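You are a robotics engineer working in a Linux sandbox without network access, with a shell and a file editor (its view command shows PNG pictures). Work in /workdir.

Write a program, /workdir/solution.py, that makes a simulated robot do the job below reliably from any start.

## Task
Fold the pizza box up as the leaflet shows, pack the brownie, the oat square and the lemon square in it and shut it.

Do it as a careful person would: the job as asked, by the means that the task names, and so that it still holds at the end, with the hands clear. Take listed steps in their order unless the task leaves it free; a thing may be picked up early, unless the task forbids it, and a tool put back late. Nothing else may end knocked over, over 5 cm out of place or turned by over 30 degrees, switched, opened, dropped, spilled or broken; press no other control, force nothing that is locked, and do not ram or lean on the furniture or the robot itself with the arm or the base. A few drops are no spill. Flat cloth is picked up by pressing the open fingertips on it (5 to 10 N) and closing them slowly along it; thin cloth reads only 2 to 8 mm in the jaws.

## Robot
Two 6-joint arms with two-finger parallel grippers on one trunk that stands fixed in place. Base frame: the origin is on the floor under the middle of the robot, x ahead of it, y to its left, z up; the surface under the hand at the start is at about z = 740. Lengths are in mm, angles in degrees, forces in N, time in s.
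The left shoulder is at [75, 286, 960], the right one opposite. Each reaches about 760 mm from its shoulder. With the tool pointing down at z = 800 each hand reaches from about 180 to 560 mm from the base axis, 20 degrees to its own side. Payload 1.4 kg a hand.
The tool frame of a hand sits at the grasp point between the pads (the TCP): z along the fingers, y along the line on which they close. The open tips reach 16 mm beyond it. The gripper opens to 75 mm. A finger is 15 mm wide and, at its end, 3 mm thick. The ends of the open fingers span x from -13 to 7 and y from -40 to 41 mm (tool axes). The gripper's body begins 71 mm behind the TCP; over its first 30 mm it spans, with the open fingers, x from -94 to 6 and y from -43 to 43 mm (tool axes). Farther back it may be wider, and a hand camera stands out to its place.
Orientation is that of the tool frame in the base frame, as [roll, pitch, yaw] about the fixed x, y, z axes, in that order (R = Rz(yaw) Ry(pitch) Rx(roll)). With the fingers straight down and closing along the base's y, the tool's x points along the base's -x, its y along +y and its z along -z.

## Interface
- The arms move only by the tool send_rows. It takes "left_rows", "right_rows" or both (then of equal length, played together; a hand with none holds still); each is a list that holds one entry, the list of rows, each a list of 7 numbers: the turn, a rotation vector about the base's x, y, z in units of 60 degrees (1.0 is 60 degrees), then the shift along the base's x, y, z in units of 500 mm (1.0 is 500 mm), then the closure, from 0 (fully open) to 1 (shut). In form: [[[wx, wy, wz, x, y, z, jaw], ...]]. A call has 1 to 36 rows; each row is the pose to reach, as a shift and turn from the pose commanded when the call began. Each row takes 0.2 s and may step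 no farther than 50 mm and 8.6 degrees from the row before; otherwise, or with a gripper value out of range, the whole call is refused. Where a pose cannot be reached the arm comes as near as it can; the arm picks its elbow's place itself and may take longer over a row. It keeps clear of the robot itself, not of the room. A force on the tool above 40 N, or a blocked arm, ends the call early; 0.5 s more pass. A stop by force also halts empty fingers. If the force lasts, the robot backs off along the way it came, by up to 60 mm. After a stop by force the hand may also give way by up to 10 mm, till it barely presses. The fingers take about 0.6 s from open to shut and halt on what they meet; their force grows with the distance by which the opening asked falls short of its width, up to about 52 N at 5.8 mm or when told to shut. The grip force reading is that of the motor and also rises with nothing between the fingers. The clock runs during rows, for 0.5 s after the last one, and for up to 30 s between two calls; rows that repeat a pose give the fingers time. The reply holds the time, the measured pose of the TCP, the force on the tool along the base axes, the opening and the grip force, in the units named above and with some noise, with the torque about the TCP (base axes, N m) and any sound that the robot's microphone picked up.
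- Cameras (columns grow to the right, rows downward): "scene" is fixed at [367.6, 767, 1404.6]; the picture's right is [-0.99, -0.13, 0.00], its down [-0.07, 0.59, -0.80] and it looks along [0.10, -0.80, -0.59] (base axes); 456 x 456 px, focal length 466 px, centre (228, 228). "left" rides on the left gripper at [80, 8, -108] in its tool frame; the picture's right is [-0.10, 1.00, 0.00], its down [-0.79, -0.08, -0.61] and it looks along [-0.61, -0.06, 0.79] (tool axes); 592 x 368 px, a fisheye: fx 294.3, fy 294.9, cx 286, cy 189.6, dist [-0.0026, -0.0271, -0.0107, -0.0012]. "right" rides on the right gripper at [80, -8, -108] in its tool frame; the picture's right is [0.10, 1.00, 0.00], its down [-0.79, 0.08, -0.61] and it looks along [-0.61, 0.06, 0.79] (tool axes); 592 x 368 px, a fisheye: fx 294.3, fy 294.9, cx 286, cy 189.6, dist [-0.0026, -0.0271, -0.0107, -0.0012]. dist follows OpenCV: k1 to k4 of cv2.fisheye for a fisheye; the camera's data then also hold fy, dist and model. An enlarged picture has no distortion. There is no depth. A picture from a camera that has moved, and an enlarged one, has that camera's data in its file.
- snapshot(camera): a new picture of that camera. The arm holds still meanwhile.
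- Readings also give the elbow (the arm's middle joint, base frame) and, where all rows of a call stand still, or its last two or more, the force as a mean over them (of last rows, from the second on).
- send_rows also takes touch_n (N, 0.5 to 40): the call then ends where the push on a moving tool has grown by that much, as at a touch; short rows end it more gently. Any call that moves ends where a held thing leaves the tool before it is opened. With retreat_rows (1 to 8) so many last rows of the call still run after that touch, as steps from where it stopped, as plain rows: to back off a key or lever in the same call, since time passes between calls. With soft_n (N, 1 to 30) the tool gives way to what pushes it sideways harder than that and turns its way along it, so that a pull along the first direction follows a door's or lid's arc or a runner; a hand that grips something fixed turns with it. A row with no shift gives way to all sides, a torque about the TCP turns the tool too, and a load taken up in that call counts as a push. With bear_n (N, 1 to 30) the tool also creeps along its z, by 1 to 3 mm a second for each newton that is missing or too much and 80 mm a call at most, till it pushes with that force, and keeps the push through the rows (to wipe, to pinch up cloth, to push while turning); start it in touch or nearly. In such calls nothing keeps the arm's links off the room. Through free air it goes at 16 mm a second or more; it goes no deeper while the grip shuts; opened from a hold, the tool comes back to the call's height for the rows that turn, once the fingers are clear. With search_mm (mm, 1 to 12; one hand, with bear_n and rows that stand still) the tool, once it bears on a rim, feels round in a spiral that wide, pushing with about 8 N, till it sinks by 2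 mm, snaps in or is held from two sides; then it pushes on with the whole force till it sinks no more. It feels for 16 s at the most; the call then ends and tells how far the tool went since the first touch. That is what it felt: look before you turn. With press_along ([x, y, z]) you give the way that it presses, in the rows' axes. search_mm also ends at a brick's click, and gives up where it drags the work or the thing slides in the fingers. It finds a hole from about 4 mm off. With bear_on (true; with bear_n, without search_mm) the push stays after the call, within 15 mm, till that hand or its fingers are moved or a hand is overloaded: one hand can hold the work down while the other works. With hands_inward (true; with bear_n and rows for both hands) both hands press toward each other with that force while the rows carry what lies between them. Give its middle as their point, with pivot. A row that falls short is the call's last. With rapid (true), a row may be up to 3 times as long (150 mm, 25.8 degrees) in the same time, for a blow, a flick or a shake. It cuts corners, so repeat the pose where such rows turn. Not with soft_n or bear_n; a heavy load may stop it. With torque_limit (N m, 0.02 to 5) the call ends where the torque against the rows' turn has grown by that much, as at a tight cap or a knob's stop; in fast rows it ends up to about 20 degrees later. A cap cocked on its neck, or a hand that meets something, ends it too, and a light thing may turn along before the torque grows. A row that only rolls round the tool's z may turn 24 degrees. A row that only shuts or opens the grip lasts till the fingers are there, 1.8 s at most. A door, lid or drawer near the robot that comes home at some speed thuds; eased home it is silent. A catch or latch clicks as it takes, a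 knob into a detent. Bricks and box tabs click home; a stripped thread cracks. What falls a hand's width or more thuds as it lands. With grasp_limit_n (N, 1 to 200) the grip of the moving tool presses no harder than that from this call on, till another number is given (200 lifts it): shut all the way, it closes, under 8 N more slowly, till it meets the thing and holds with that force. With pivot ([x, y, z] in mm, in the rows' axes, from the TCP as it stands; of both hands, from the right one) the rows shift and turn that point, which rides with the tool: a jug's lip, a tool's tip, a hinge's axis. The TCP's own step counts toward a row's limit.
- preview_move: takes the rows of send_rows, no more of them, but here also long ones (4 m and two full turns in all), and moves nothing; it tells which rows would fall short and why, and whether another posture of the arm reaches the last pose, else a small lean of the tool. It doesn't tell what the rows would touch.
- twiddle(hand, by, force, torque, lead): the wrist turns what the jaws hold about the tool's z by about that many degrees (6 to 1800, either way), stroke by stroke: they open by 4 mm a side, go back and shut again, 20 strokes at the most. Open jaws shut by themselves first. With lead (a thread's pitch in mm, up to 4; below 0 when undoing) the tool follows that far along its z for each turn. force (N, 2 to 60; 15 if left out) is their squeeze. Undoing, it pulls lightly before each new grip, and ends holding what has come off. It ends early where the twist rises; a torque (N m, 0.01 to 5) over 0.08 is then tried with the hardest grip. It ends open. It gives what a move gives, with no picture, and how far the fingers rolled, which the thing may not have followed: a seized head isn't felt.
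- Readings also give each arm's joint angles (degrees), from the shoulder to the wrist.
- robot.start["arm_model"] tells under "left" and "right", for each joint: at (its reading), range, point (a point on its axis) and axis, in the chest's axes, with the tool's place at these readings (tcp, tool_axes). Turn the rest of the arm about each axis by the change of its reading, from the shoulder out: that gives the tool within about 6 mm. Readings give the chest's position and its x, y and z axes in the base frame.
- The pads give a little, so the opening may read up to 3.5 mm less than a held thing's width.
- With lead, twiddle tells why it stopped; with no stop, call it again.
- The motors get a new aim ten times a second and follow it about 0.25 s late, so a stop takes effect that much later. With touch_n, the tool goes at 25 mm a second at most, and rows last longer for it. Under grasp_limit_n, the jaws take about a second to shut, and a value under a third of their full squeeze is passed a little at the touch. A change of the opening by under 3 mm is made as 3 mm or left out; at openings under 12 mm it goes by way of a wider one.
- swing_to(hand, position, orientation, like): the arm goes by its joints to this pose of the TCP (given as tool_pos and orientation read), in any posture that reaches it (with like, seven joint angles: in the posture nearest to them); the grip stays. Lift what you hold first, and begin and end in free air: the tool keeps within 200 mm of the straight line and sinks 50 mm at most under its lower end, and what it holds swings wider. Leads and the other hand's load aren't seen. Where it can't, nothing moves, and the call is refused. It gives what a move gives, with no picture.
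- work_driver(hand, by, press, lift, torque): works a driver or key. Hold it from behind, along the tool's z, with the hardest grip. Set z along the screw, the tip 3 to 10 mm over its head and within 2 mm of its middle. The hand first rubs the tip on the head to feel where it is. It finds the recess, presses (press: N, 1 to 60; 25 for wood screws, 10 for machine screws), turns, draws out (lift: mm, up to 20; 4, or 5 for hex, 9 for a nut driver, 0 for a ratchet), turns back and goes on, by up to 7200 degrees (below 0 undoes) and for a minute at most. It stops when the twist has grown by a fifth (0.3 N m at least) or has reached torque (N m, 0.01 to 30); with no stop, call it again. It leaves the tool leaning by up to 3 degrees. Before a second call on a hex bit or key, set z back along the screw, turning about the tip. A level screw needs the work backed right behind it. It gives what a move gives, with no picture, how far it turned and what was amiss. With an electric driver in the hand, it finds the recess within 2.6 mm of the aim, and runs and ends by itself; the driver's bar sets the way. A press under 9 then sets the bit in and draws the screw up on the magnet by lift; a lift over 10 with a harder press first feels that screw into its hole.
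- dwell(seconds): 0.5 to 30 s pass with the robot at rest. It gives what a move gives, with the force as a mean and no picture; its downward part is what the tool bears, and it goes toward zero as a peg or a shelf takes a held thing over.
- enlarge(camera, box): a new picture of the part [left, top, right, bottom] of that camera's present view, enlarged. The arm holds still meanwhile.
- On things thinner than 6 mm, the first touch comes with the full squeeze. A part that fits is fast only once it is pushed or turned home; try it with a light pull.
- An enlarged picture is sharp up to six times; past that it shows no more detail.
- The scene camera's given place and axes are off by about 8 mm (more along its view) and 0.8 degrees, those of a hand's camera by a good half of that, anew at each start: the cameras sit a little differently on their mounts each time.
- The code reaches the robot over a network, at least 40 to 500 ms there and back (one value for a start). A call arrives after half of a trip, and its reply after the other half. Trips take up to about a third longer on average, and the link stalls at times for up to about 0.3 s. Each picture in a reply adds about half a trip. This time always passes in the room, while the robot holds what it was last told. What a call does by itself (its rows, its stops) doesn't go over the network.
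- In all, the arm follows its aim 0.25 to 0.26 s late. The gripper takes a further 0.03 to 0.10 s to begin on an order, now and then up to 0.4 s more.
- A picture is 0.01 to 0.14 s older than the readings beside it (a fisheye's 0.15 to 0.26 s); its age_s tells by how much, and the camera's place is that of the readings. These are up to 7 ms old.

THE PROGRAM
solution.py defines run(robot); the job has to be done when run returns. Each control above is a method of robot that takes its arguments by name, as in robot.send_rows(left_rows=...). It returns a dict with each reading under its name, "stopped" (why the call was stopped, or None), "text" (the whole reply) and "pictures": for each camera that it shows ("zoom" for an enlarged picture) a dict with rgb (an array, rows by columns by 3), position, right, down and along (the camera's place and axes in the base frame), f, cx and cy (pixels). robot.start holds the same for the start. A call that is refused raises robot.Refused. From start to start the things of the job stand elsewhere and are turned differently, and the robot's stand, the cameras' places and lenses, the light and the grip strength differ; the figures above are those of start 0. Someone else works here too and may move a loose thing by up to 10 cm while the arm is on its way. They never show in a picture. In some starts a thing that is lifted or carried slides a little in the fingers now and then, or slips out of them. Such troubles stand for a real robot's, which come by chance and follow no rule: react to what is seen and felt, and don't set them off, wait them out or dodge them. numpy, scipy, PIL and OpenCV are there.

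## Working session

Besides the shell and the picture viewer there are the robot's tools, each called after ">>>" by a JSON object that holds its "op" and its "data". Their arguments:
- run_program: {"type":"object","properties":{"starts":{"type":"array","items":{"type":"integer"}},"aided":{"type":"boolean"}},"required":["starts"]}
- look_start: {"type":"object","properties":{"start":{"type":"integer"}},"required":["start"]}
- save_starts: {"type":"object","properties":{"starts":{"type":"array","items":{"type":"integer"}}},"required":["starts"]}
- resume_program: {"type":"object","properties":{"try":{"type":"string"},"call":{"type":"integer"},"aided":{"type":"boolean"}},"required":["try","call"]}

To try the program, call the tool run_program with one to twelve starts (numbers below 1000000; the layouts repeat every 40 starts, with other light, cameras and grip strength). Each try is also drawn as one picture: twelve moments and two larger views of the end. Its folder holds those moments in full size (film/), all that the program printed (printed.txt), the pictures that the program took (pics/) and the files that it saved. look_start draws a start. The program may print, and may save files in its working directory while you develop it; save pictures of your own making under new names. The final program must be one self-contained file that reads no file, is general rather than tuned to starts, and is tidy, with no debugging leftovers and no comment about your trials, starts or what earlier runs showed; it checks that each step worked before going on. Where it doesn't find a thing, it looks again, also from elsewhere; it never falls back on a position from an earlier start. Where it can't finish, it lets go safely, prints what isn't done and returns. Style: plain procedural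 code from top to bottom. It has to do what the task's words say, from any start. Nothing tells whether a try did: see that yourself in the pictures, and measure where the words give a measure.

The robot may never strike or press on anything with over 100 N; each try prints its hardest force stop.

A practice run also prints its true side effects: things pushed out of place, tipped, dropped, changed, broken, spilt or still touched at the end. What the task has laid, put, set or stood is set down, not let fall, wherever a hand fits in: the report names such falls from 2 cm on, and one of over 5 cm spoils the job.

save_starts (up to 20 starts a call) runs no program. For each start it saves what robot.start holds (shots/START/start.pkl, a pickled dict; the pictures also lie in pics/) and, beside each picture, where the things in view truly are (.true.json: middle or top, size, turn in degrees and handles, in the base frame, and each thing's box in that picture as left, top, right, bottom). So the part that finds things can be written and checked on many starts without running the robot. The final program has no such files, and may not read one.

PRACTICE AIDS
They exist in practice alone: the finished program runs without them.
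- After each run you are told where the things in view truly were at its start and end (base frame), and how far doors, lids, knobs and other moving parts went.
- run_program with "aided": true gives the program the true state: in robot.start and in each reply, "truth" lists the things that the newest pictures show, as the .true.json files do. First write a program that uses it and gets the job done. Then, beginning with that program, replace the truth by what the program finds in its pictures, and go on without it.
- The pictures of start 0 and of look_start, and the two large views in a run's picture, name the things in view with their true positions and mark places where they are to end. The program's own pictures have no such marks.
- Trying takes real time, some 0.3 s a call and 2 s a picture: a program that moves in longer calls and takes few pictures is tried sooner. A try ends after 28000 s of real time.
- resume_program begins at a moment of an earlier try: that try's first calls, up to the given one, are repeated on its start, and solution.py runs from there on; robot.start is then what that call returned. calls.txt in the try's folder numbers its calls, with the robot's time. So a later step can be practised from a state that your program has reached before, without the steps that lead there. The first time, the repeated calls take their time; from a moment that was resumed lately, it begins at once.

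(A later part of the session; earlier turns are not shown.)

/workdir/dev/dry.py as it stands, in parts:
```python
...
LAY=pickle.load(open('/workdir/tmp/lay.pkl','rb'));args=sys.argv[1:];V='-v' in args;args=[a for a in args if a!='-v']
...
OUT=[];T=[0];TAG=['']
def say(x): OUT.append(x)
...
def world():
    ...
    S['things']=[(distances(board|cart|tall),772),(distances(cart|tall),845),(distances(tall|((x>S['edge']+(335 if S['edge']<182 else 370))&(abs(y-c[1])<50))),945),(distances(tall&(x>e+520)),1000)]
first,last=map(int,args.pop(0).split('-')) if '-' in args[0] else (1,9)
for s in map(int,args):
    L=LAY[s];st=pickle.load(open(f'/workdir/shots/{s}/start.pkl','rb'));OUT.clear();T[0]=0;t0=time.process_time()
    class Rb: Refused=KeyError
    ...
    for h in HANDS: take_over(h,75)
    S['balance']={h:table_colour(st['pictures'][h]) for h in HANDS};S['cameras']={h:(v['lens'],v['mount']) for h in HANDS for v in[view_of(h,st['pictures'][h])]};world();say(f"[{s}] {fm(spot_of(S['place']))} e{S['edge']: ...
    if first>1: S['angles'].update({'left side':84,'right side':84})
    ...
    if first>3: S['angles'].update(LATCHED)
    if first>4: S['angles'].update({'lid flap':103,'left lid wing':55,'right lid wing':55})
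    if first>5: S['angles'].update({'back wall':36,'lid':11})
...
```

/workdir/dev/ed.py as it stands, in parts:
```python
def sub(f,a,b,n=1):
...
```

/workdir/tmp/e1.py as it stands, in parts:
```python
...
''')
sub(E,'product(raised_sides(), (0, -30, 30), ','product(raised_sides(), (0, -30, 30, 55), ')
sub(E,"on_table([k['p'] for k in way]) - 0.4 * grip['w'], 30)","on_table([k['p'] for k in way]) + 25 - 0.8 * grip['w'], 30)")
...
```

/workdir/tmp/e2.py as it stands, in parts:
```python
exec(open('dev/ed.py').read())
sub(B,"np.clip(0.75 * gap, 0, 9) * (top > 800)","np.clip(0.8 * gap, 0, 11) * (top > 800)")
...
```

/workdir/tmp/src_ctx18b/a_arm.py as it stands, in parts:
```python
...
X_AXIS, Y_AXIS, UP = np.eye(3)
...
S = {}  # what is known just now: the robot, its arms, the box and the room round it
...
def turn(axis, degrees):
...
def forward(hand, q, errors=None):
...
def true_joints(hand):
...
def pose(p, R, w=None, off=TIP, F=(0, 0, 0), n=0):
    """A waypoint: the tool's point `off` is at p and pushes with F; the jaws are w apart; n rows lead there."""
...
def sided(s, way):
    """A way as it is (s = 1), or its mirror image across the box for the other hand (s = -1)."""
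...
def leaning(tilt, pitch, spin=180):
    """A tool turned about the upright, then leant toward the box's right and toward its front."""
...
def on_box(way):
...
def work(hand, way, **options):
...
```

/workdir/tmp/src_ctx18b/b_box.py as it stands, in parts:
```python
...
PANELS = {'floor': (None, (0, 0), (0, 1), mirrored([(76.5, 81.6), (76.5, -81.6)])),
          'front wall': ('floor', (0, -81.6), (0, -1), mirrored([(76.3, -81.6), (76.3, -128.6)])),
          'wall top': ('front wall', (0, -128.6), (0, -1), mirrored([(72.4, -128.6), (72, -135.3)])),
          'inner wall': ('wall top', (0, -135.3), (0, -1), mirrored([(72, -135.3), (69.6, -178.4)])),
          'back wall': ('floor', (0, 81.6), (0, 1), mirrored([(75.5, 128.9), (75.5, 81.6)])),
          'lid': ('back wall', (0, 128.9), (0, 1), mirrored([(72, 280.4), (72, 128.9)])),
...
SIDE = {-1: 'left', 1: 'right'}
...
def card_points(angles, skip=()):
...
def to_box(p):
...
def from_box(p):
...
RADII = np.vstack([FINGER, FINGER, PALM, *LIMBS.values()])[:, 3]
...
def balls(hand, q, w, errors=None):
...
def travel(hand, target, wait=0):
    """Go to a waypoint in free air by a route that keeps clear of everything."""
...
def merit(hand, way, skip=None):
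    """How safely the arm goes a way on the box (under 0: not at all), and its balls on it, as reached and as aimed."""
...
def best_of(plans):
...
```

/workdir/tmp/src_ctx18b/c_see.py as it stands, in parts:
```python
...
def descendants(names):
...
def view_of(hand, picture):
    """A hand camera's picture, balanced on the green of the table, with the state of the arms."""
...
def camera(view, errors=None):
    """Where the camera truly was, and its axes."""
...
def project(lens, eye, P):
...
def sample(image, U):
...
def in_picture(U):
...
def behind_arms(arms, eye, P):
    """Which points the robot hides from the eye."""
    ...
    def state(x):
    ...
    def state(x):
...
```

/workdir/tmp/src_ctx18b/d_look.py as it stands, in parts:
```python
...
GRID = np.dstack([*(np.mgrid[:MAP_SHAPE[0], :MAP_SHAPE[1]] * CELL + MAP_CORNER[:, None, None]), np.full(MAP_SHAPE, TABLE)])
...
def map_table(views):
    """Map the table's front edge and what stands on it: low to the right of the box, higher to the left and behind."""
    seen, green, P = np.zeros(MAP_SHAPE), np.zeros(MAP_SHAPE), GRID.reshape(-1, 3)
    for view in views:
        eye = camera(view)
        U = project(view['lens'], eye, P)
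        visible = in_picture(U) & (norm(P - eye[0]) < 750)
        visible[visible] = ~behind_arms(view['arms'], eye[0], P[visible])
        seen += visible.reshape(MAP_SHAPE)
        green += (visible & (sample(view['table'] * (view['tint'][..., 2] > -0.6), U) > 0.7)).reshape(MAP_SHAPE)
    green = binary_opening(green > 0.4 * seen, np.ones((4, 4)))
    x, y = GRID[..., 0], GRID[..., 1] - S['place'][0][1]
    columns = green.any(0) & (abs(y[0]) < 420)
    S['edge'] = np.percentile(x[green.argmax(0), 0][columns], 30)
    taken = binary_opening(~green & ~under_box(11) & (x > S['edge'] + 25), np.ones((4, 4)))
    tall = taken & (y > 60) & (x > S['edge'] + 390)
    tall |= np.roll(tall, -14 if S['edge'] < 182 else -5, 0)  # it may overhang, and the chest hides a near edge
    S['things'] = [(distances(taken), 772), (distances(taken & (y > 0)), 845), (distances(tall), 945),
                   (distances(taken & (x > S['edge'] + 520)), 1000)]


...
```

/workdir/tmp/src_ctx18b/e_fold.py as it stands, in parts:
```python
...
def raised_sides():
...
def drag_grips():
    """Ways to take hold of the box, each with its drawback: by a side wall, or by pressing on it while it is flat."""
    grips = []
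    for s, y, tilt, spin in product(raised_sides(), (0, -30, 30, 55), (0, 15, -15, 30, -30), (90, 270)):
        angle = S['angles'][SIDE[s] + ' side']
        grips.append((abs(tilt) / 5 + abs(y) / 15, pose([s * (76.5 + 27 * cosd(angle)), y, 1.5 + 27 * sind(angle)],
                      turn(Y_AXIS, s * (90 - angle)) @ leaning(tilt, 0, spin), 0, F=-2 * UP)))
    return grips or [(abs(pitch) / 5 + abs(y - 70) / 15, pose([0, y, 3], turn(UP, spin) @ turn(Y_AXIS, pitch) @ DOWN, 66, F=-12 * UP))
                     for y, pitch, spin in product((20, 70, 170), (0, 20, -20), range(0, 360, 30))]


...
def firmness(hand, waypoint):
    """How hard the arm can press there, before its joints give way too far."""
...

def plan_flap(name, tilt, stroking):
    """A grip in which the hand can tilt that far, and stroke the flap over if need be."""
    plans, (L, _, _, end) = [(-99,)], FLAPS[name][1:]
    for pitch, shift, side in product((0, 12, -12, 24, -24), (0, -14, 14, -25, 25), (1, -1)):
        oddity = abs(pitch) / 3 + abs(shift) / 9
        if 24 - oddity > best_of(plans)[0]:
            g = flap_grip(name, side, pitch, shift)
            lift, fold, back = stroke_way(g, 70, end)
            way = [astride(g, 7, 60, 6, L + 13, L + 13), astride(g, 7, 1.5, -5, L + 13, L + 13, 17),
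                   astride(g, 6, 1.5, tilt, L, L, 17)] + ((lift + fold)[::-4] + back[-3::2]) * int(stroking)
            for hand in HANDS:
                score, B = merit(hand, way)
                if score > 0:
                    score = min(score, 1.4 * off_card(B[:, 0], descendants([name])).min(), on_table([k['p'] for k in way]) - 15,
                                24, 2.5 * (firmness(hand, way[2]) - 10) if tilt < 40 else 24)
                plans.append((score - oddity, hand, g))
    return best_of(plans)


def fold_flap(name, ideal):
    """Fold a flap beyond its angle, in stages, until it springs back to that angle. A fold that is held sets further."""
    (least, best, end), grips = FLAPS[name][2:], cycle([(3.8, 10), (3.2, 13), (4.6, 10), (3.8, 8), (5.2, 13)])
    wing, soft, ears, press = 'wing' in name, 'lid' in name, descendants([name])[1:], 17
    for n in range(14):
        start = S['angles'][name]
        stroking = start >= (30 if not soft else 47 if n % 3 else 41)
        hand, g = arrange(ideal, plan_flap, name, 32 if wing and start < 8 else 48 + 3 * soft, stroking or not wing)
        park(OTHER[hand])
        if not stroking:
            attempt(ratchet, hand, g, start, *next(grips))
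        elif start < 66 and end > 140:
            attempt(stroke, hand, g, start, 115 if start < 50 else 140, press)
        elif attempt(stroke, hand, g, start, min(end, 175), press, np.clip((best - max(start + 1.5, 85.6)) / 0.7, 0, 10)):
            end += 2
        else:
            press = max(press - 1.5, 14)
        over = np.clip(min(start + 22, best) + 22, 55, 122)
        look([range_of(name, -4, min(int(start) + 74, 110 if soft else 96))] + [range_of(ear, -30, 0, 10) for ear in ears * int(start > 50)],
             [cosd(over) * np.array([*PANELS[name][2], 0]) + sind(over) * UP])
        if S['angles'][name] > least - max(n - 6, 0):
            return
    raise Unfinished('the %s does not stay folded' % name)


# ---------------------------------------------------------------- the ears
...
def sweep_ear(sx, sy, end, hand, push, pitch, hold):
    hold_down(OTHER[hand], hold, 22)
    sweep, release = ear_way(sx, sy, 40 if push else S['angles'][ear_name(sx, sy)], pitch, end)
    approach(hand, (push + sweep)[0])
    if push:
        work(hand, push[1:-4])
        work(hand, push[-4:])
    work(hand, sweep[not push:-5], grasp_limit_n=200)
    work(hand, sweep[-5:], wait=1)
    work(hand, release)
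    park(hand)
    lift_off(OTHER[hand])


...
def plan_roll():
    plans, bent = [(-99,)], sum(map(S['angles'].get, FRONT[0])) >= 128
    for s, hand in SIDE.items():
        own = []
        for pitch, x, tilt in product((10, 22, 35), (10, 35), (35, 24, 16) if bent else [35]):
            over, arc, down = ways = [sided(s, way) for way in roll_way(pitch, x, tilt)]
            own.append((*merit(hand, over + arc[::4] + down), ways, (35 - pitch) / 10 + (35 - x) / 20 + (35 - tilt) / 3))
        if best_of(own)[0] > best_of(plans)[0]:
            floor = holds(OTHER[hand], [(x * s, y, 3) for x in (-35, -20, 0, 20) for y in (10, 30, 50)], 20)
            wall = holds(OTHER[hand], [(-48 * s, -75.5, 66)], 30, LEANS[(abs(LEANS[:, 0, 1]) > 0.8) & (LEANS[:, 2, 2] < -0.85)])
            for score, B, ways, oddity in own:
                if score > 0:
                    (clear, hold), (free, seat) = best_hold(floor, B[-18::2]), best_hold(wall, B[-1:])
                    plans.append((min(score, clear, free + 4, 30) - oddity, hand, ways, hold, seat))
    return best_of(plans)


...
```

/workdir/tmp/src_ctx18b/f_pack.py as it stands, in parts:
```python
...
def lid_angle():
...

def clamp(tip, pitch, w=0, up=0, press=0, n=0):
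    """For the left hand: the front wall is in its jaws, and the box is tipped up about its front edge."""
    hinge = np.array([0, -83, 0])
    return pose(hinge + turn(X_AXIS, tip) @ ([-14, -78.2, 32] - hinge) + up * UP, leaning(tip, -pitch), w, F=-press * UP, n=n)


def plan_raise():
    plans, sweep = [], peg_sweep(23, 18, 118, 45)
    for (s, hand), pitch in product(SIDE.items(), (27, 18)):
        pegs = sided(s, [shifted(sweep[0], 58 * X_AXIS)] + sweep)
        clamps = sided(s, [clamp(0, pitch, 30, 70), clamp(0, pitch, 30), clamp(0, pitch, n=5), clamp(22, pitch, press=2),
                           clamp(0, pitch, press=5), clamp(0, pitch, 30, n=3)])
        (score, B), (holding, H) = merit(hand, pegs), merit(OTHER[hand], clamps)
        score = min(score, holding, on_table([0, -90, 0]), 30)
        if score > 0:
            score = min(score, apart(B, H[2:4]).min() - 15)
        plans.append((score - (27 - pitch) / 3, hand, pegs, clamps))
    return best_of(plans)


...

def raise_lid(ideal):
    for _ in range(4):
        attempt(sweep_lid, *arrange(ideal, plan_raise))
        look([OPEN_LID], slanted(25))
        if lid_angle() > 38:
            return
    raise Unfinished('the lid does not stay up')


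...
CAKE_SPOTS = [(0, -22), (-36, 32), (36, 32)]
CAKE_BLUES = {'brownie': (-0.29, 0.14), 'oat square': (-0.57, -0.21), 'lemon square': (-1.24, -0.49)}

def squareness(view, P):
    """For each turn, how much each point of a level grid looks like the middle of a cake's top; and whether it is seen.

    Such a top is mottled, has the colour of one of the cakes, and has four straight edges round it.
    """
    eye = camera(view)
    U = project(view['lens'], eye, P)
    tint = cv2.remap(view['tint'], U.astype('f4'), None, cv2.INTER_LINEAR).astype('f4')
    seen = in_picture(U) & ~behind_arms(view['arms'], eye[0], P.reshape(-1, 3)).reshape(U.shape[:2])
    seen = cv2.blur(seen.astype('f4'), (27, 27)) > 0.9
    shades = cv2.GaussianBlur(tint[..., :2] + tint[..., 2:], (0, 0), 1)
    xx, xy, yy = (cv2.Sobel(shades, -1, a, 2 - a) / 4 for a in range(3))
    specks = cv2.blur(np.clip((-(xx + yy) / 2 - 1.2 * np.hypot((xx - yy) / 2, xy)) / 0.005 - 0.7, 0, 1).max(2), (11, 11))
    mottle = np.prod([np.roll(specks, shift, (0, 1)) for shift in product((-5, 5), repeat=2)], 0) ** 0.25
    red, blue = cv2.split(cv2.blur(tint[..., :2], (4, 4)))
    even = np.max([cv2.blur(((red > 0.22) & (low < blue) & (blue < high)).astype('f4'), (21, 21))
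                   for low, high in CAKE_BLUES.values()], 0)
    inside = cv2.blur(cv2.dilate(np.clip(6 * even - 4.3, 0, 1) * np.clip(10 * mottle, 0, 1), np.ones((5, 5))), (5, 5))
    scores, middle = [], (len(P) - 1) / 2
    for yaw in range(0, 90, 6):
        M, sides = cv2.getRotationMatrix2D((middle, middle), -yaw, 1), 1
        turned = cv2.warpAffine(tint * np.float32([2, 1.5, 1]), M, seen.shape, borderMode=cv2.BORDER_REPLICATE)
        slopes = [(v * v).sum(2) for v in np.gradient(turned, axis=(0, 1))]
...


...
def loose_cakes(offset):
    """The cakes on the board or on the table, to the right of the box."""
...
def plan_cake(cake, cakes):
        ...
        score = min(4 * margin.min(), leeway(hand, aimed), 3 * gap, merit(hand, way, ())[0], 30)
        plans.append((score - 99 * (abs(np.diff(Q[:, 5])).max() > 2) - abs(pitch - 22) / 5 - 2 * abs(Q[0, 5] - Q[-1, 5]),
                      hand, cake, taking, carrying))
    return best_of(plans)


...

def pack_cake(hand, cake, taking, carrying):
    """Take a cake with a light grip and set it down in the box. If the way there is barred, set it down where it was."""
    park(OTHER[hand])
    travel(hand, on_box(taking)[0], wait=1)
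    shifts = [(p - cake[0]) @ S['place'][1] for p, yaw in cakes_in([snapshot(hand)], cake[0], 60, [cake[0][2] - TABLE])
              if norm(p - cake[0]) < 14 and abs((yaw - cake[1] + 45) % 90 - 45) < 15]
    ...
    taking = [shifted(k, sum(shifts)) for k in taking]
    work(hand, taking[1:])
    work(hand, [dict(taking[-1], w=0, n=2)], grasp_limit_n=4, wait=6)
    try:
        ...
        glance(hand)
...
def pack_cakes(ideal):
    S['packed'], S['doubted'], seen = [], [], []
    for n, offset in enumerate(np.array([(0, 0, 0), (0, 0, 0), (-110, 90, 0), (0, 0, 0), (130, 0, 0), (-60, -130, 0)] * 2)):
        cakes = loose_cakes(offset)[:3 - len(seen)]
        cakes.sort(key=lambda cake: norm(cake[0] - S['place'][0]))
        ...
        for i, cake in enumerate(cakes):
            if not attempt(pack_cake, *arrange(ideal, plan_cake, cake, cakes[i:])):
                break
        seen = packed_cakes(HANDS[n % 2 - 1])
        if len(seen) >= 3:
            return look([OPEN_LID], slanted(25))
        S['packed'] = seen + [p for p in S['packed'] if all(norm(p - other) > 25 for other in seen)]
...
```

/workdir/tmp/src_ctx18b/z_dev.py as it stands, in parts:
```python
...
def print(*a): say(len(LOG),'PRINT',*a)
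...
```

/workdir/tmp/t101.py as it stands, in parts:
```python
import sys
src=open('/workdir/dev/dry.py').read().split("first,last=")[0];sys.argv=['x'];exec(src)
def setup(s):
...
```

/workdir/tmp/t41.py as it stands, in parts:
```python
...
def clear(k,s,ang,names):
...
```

```bash
cd /workdir && cat dev/env.py | head -40; cat > tmp/t103.py <<'E'
exec(open('/workdir/dev/env.py').read()) if 0 else None
import glob,pickle,sys,os
os.environ['OMP_NUM_THREADS']='1'
exec(''.join(open(f).read() for f in sorted(glob.glob('/workdir/src/[a-y]_*.py'))))
def load(d):
    global LOG,VIEWS
    LOG=pickle.load(open(d+'/log.pkl','rb'));VIEWS=pickle.load(open(d+'/views.pkl','rb'));S.clear();S.update(pickle.load(open(d+'/state.pkl','rb')))
def at(c):
    S.update(LOG[c-1][2]);S['reply']=[x[1] for x in LOG[:c] if 'left_tool_pos' in x[1]][-1]
def view(c):
    at(c);h,p=list(LOG[c-1][1]['pictures'].items())[0];p=dict(p,rgb=cv2.imdecode(p['rgb'],1));v=view_of(h,p);v['rgb']=p['rgb'];return v
if __name__=='__main__':
  for s in (138,):
    load(f'runs/075_start{s}')
    for V in [v for v in VIEWS if v['kind']=='cakes' and len(v['calls'])==4][:2]:
        for c in V['calls']:
            v=view(c);t=V['truth']['lemon square'];P=np.array([*t['centre'][:2],771])+np.mgrid[-12:13:3,-12:13:3,0:1].reshape(3,-1).T
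            U=project(v['lens'],camera(v),P);T=np.array([sample(v['tint'][...,i],U) for i in range(3)]);C=[sample(v['rgb'][...,i].astype(float),U).mean() for i in range(3)]
            print(c,U.mean(0).round(),'in',in_picture(U).mean().round(2),'hid',behind_arms(v['arms'],camera(v)[0],P).mean().round(2),'red',np.percentile(T[0],[10,50,90]).round(2),'blue',np.percentile(T[1],[10,50,90]).round(2),np.round(C))
  for s,c in ((109,423),(132,495),(116,383)):
    load(f'runs/075_start{s}');c=[i+1 for i,x in enumerate(LOG) if x[2] and x[2]['step']==5 and x[2]['right']['w']==0 and x[2]['left']['w']==0][-2];at(c)
    B=balls('left',true_joints('left'),9);R=S['place'][1].T@forward('left',true_joints('left'))[1]
    print(s,c,'tool z',R[:,2].round(2),'x',R[:,0].round(2))
    for l in (15,30):
        S['angles'].update({'back wall':90,'lid':l});P=from_box(card_points(S['angles'],[n for n in PANELS if 'lid' not in n]));d=cKDTree(P).query(B)[0]-RADII;print('  l',l,'ball',d.argmin(),d.min().round(),to_box(B[d.argmin()]).round())
E
timeout 200 python3 tmp/t103.py 2>&1 | cut -c1-200
```

```text
import pickle,glob,sys,time,numpy as np
exec(''.join(open(f).read() for f in sorted(glob.glob('/workdir/src/[a-y]_*.py'))))
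np.set_printoptions(precision=1,suppress=True,linewidth=170)
fm=lambda v:','.join(f'{x:.0f}' for x in v)
def ab(n): return ''.join(w[0] for w in n.split())
def rundir(n): return (glob.glob('/workdir/runs/'+n) or sorted(glob.glob('/workdir/runs/%s*'%n)))[-1]
def loadrun(n): return pickle.load(open(rundir(n)+'/log.pkl','rb'))
def pic_view(LOG,n):
    """view of the snapshot that was call n"""
    r=LOG[n-1][1];h=list(r['pictures'])[0];p=dict(r['pictures'][h]);p['rgb']=cv2.imdecode(p['rgb'],1)
    S['reply']=[x[1] for x in LOG[:n] if 'left_tool_pos' in x[1]][-1];v=view_of(h,p);v['rgb']=p['rgb'];return v
def truth_of(r): return {t['name'].replace('pizza box ',''):t for t in r.get('truth',[])}
def openrun(run):
    """log and recorded views of a run, with S set up"""
    d=rundir(run);L=pickle.load(open(d+'/log.pkl','rb'));V=pickle.load(open(d+'/views.pkl','rb'))
    S.clear();S.update(pickle.load(open(d+'/state.pkl','rb')))
    if 'balance' not in S:
        st=pickle.load(open('/workdir/shots/%s/start.pkl'%d.split('start')[1],'rb'));S['balance']={h:table_colour(st['pictures'][h]) for h in HANDS}
    return L,V
def view_at(L,n):
    st=L[n-1][2]
    if st: S.update({k:v for k,v in st.items() if k in HANDS or k=='errors'})
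    return pic_view(L,n)
430 [256. 218.] in 1.0 hid 0.0 red [0.17 0.21 0.23] blue [-0.66 -0.62 -0.48] [254. 229. 109.]
432 [433.  56.] in 1.0 hid 0.0 red [0.19 0.24 0.25] blue [-0.62 -0.58 -0.42] [254. 223. 111.]
434 [316. -32.] in 0.0 hid 0.0 red [0.37 0.39 0.4 ] blue [-0.09 -0.06 -0.04] [137. 102.  84.]
436 [392.  44.] in 1.0 hid 0.0 red [0.21 0.24 0.25] blue [-0.61 -0.57 -0.43] [244. 213. 106.]
472 [259. 217.] in 1.0 hid 0.0 red [0.19 0.24 0.25] blue [-0.66 -0.61 -0.48] [253. 223. 107.]
474 [432.  56.] in 1.0 hid 0.0 red [0.14 0.2  0.21] blue [-0.62 -0.58 -0.42] [254. 234. 117.]
476 [316. -32.] in 0.0 hid 0.0 red [0.36 0.39 0.4 ] blue [-0.1  -0.08 -0.05] [139. 103.  84.]
478 [392.  44.] in 1.0 hid 0.0 red [0.2  0.24 0.25] blue [-0.61 -0.56 -0.43] [253. 223. 112.]
109 423 tool z [ 0.31 -0.02 -0.95] x [ 0.95 -0.03  0.31]
  l 15 ball 21 -1.0 [-98. -17. 191.]
  l 30 ball 21 -8.0 [-98. -17. 191.]
132 495 tool z [ 0.3  -0.01 -0.95] x [ 0.95 -0.02  0.3 ]
  l 15 ball 21 1.0 [-96. -17. 192.]
  l 30 ball 21 -9.0 [-96. -17. 192.]
116 383 tool z [ 0.45 -0.   -0.89] x [ 0.89 -0.01  0.45]
  l 15 ball 21 8.0 [-133.  -14.  173.]
  l 30 ball 21 5.0 [-133.  -14.  173.]
```

```bash
cd /workdir && cat > tmp/e3.py <<'E'
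exec(open('dev/ed.py').read())
sub(E,'product(raised_sides(), (0, -30, 30, 55), ','product(raised_sides(), (0, -30, 30), ')
sub(E,"    work(hand, sweep[-5:], wait=1)\n","    work(hand, sweep[-5:], wait=1 + 18 * (sy > 0))  # a back ear that stands out would jam the back wall\n")
sub(D,"    tall = taken & (y > 60) & (x > S['edge'] + 390)\n","    tall = np.roll(taken & (y > 60) & (x > S['edge'] + 390), 5, 1)  # it is narrower than its foot\n")
# flaps
sub(E,'def plan_flap(name, tilt, stroking):\n    """A grip in which the hand can tilt that far, and stroke the flap over if need be."""',
      'def plan_flap(name, tilt, stroking, failed):\n    """A grip in which the hand can tilt that far, and stroke the flap over if need be. Grips that failed count less."""')
sub(E,"24, 2.5 * (firmness(hand, way[2]) - 10) if tilt < 40 else 24)\n                plans.append((score - oddity, hand, g))",
      "24, 2.5 * (firmness(hand, way[2]) - 10) if g['soft'] and S['angles'][name] < 25 else 24)\n                plans.append(((score - oddity) * 0.6 ** (failed.count((hand, side)) // 2 * (score > oddity)), hand, g))")
sub(E,"wing, soft, ears, press = 'wing' in name, 'lid' in name, descendants([name])[1:], 17","wing, soft, ears, press, failed = 'wing' in name, 'lid' in name, descendants([name])[1:], 17, []")
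sub(E,"stroking or not wing)\n","stroking or not wing, failed)\n")
sub(E,"""        if S['angles'][name] > least - max(n - 6, 0):
            return
""","""        if S['angles'][name] > least - max(n - 6, 0):
            return
        if not stroking and S['angles'][name] < start + 5:
            failed.append((hand, g['side']))
""")
# raising
sub(F,"    for (s, hand), pitch in product(SIDE.items(), (27, 18)):\n        pegs = sided","    for s, hand in SIDE.items():\n        pegs = sided")
sub(F,"""        clamps = sided(s, [clamp(0, pitch, 30, 70), clamp(0, pitch, 30), clamp(0, pitch, n=5), clamp(22, pitch, press=2),
                           clamp(0, pitch, press=5), clamp(0, pitch, 30, n=3)])
""","""        clamps = sided(s, [clamp(0, 30, 70), clamp(0, 30), clamp(0, n=5), clamp(22, press=2), clamp(0, press=5), clamp(0, 30, n=3)])
""")
sub(F,"plans.append((score - (27 - pitch) / 3, hand, pegs, clamps))","plans.append((score, hand, pegs, clamps))")
sub(F,"def clamp(tip, pitch, w=0,","def clamp(tip, w=0,")
sub(F,"leaning(tip, -pitch), w, F=-press * UP, n=n)","leaning(tip, -28), w, F=-press * UP, n=n)")
sub(F,"        if lid_angle() > 38:\n","        if lid_angle() > 41.5 - n:\n")
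sub(F,"def raise_lid(ideal):\n    for _ in range(4):","def raise_lid(ideal):\n    for n in range(4):")
# cakes
sub(F,"CAKE_BLUES = {'brownie': (-0.29, 0.14), 'oat square': (-0.57, -0.21), 'lemon square': (-1.24, -0.49)}",
      "# The colours of the cakes' tops: the least red, and the least and most blue.\nCAKE_TINTS = {'brownie': (0.22, -0.29, 0.14), 'oat square': (0.19, -0.57, -0.21), 'lemon square': (0.08, -1.24, -0.4)}")
sub(F,"""((red > 0.22) & (low < blue) & (blue < high)).astype('f4'), (21, 21))
                   for low, high in CAKE_BLUES.values()], 0)""","""((red > least) & (low < blue) & (blue < high)).astype('f4'), (21, 21))
                   for least, low, high in CAKE_TINTS.values()], 0)""")
sub(Z,'CAKE_BLUES','CAKE_TINTS')
sub(F,"""        plans.append((score - 99 * (abs(np.diff(Q[:, 5])).max() > 2) - abs(pitch - 22) / 5 - 2 * abs(Q[0, 5] - Q[-1, 5]),
                      hand, cake, taking, carrying))
    return best_of(plans)
""","""        peek = pose(local + 55 * UP, turn(UP, spin) @ leaning(0, s * min(pitch, 15), 90 + 90 * s), 75)
        plans.append((score - 99 * (abs(np.diff(Q[:, 5])).max() > 2) - abs(pitch - 22) / 5 - 2 * abs(Q[0, 5] - Q[-1, 5]),
                      hand, cake, peek, taking, carrying))
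    return best_of(plans)
""")
sub(F,"def pack_cake(hand, cake, taking, carrying):","def pack_cake(hand, cake, peek, taking, carrying):")
sub(F,"    travel(hand, on_box(taking)[0], wait=1)\n","    travel(hand, on_box([peek if merit(hand, [peek], ())[0] > 10 else taking[0]])[0], wait=1)\n")
sub(F,"    work(hand, taking[1:])\n","    work(hand, taking)\n")
sub(F,"    S['packed'], S['doubted'], seen = [], [], []\n","    S['packed'], S['doubted'], seen, laid = [], [], [], 0\n")
sub(F,"loose_cakes(offset)[:3 - len(seen)]","loose_cakes(offset)[:3 - min(laid, len(seen))]")
sub(F,"""cake, cakes[i:])):
                break
""","""cake, cakes[i:])):
                break
            laid += 1
""")
sub(F,"        if len(seen) >= 3:\n","        if min(laid, len(seen)) >= 3:\n")
E
python3 tmp/e3.py; python3 - <<'E'
s=open('/workdir/dev/dry.py').read()
s=s.replace("first,last=","""def real(s):
    st=pickle.load(open(sorted(glob.glob(f'/workdir/runs/07[4-9]_start{s}/state.pkl'))[-1],'rb'));S['edge']=st['edge']
    src=open('/workdir/src/d_look.py').read();body=src[src.index('    tall = np.roll'):src.index('def survey_poses')]
    exec('if 1:\\n'+body,dict(globals(),taken=st['things'][0][0]==0,x=GRID[...,0],y=GRID[...,1]-S['place'][0][1]))
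first,last=""")
s=s.replace("L=LAY[s];st=pickle.load(open(f'/workdir/shots/{s}/start.pkl','rb'));OUT","L=LAY[s%40];st=pickle.load(open(f'/workdir/shots/{s%40}/start.pkl','rb'));OUT").replace("world();say(f\"[{s}]","world();s>=40 and real(s);say(f\"[{s}]")
open('/workdir/dev/dry.py','w').write(s)
E
(timeout 400 python3 dev/dry.py -v 4-7 104 109 138 132 99 62 | cut -c1-900 > tmp/d1.txt &  timeout 400 python3 dev/dry.py -v 4-7 139 80 60 97 70 116 | cut -c1-900 > tmp/d2.txt; wait); cat tmp/d1.txt tmp/d2.txt | sed 's/, \[\])/)/g; s/flap(//g; s/ lid wing//g'
```

```text
[104] 378,63,-122 e164 |4 drag>242,140,-90 'right', 32, False):l20/n4 'right', 51, False):l15/n2 drag>257,140,-102 'left', 32, False):l21/n10 'left', 51, False):l15/n2 drag>242,155,-90 drag>242,140,-90 drag>242,155,-90 drag>242,140,-90 drag>242,155,-90 plan_flap best -3 of 301 UNFINISHED the arms do not reach the box t314 cpu82
[109] 326,95,-100 e164 |4 drag>242,140,-90 'right', 32, False):l20/n4 'right', 51, False):l15/n2 drag>257,140,-102 'left', 32, False):l17/n10 'left', 51, False):l15/n2 drag>242,155,-90 drag>242,140,-90 drag>242,155,-90 drag>242,140,-90 drag>242,155,-90 plan_flap best -3 of 301 UNFINISHED the arms do not reach the box t314 cpu85
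[138] 446,228,-88 e276 |4 drag>256,228,-90 'right', 32, False):l24/n4 'right', 51, False):l19/n2 'left', 32, False):l24/n2 'left', 51, False):l20/n2 drag>256,213,-90 drag>256,228,-90 drag>256,213,-90 drag>256,228,-90 plan_flap best 1 of 300 UNFINISHED the arms do not reach the box t289 cpu120
[139] 318,107,-108 e164 |4 drag>242,185,-90 'right', 32, False):l24/n4 'right', 51, False):l18/n2 drag>242,140,-90 'left', 32, False):l20/n8 'left', 51, False):l16/n2 drag>242,185,-90 drag>242,170,-90 drag>242,185,-90 plan_flap best -0 of 240 UNFINISHED the arms do not reach the box t274 cpu76
[80] 409,74,-52 e280 |4 drag>260,185,-90 'right', 32, False):l23/n4 'right', 51, False):l16/n2 drag>260,140,-90 'left', 32, False):l24/n9 'left', 51, False):l16/n2 drag>260,185,-90 drag>260,170,-90 drag>260,155,-78 'lid flap', 51, True):l1/n241 'lid flap', 51, True):l11/n30 'lid flap', 51, True, [('left', 1)]):l11/n30 drag>260,185,-90 'lid flap', 51, np.True_, [('left', 1), ('left', 1)]):l8/n121 drag>260,170,-90 'lid flap', 51, np.True_, [('left', 1), ('left', 1)]):l8/n121 drag>260,185,-90 'lid flap', 51, np.True_, [('left', 1), ('left', 1)]):l8/n121 |5 drag>395,135,-90 raise:r18/n14 |6 cake:r28/n2 cake:r25/n2 cake:r26/n2 |7 drag>430,120,-90 wings:b17/n6  t759 cpu196
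[60] 339,153,-100 e228 |4 drag>242,185,-90 'right', 32, False):l24/n4 'right', 51, False):l18/n2 'left', 32, False):l24/n2 'left', 51, False):l20/n2 drag>242,170,-90 drag>242,185,-90 drag>242,170,-90 plan_flap best 2 of 240 UNFINISHED the arms do not reach the box t267 cpu94
```

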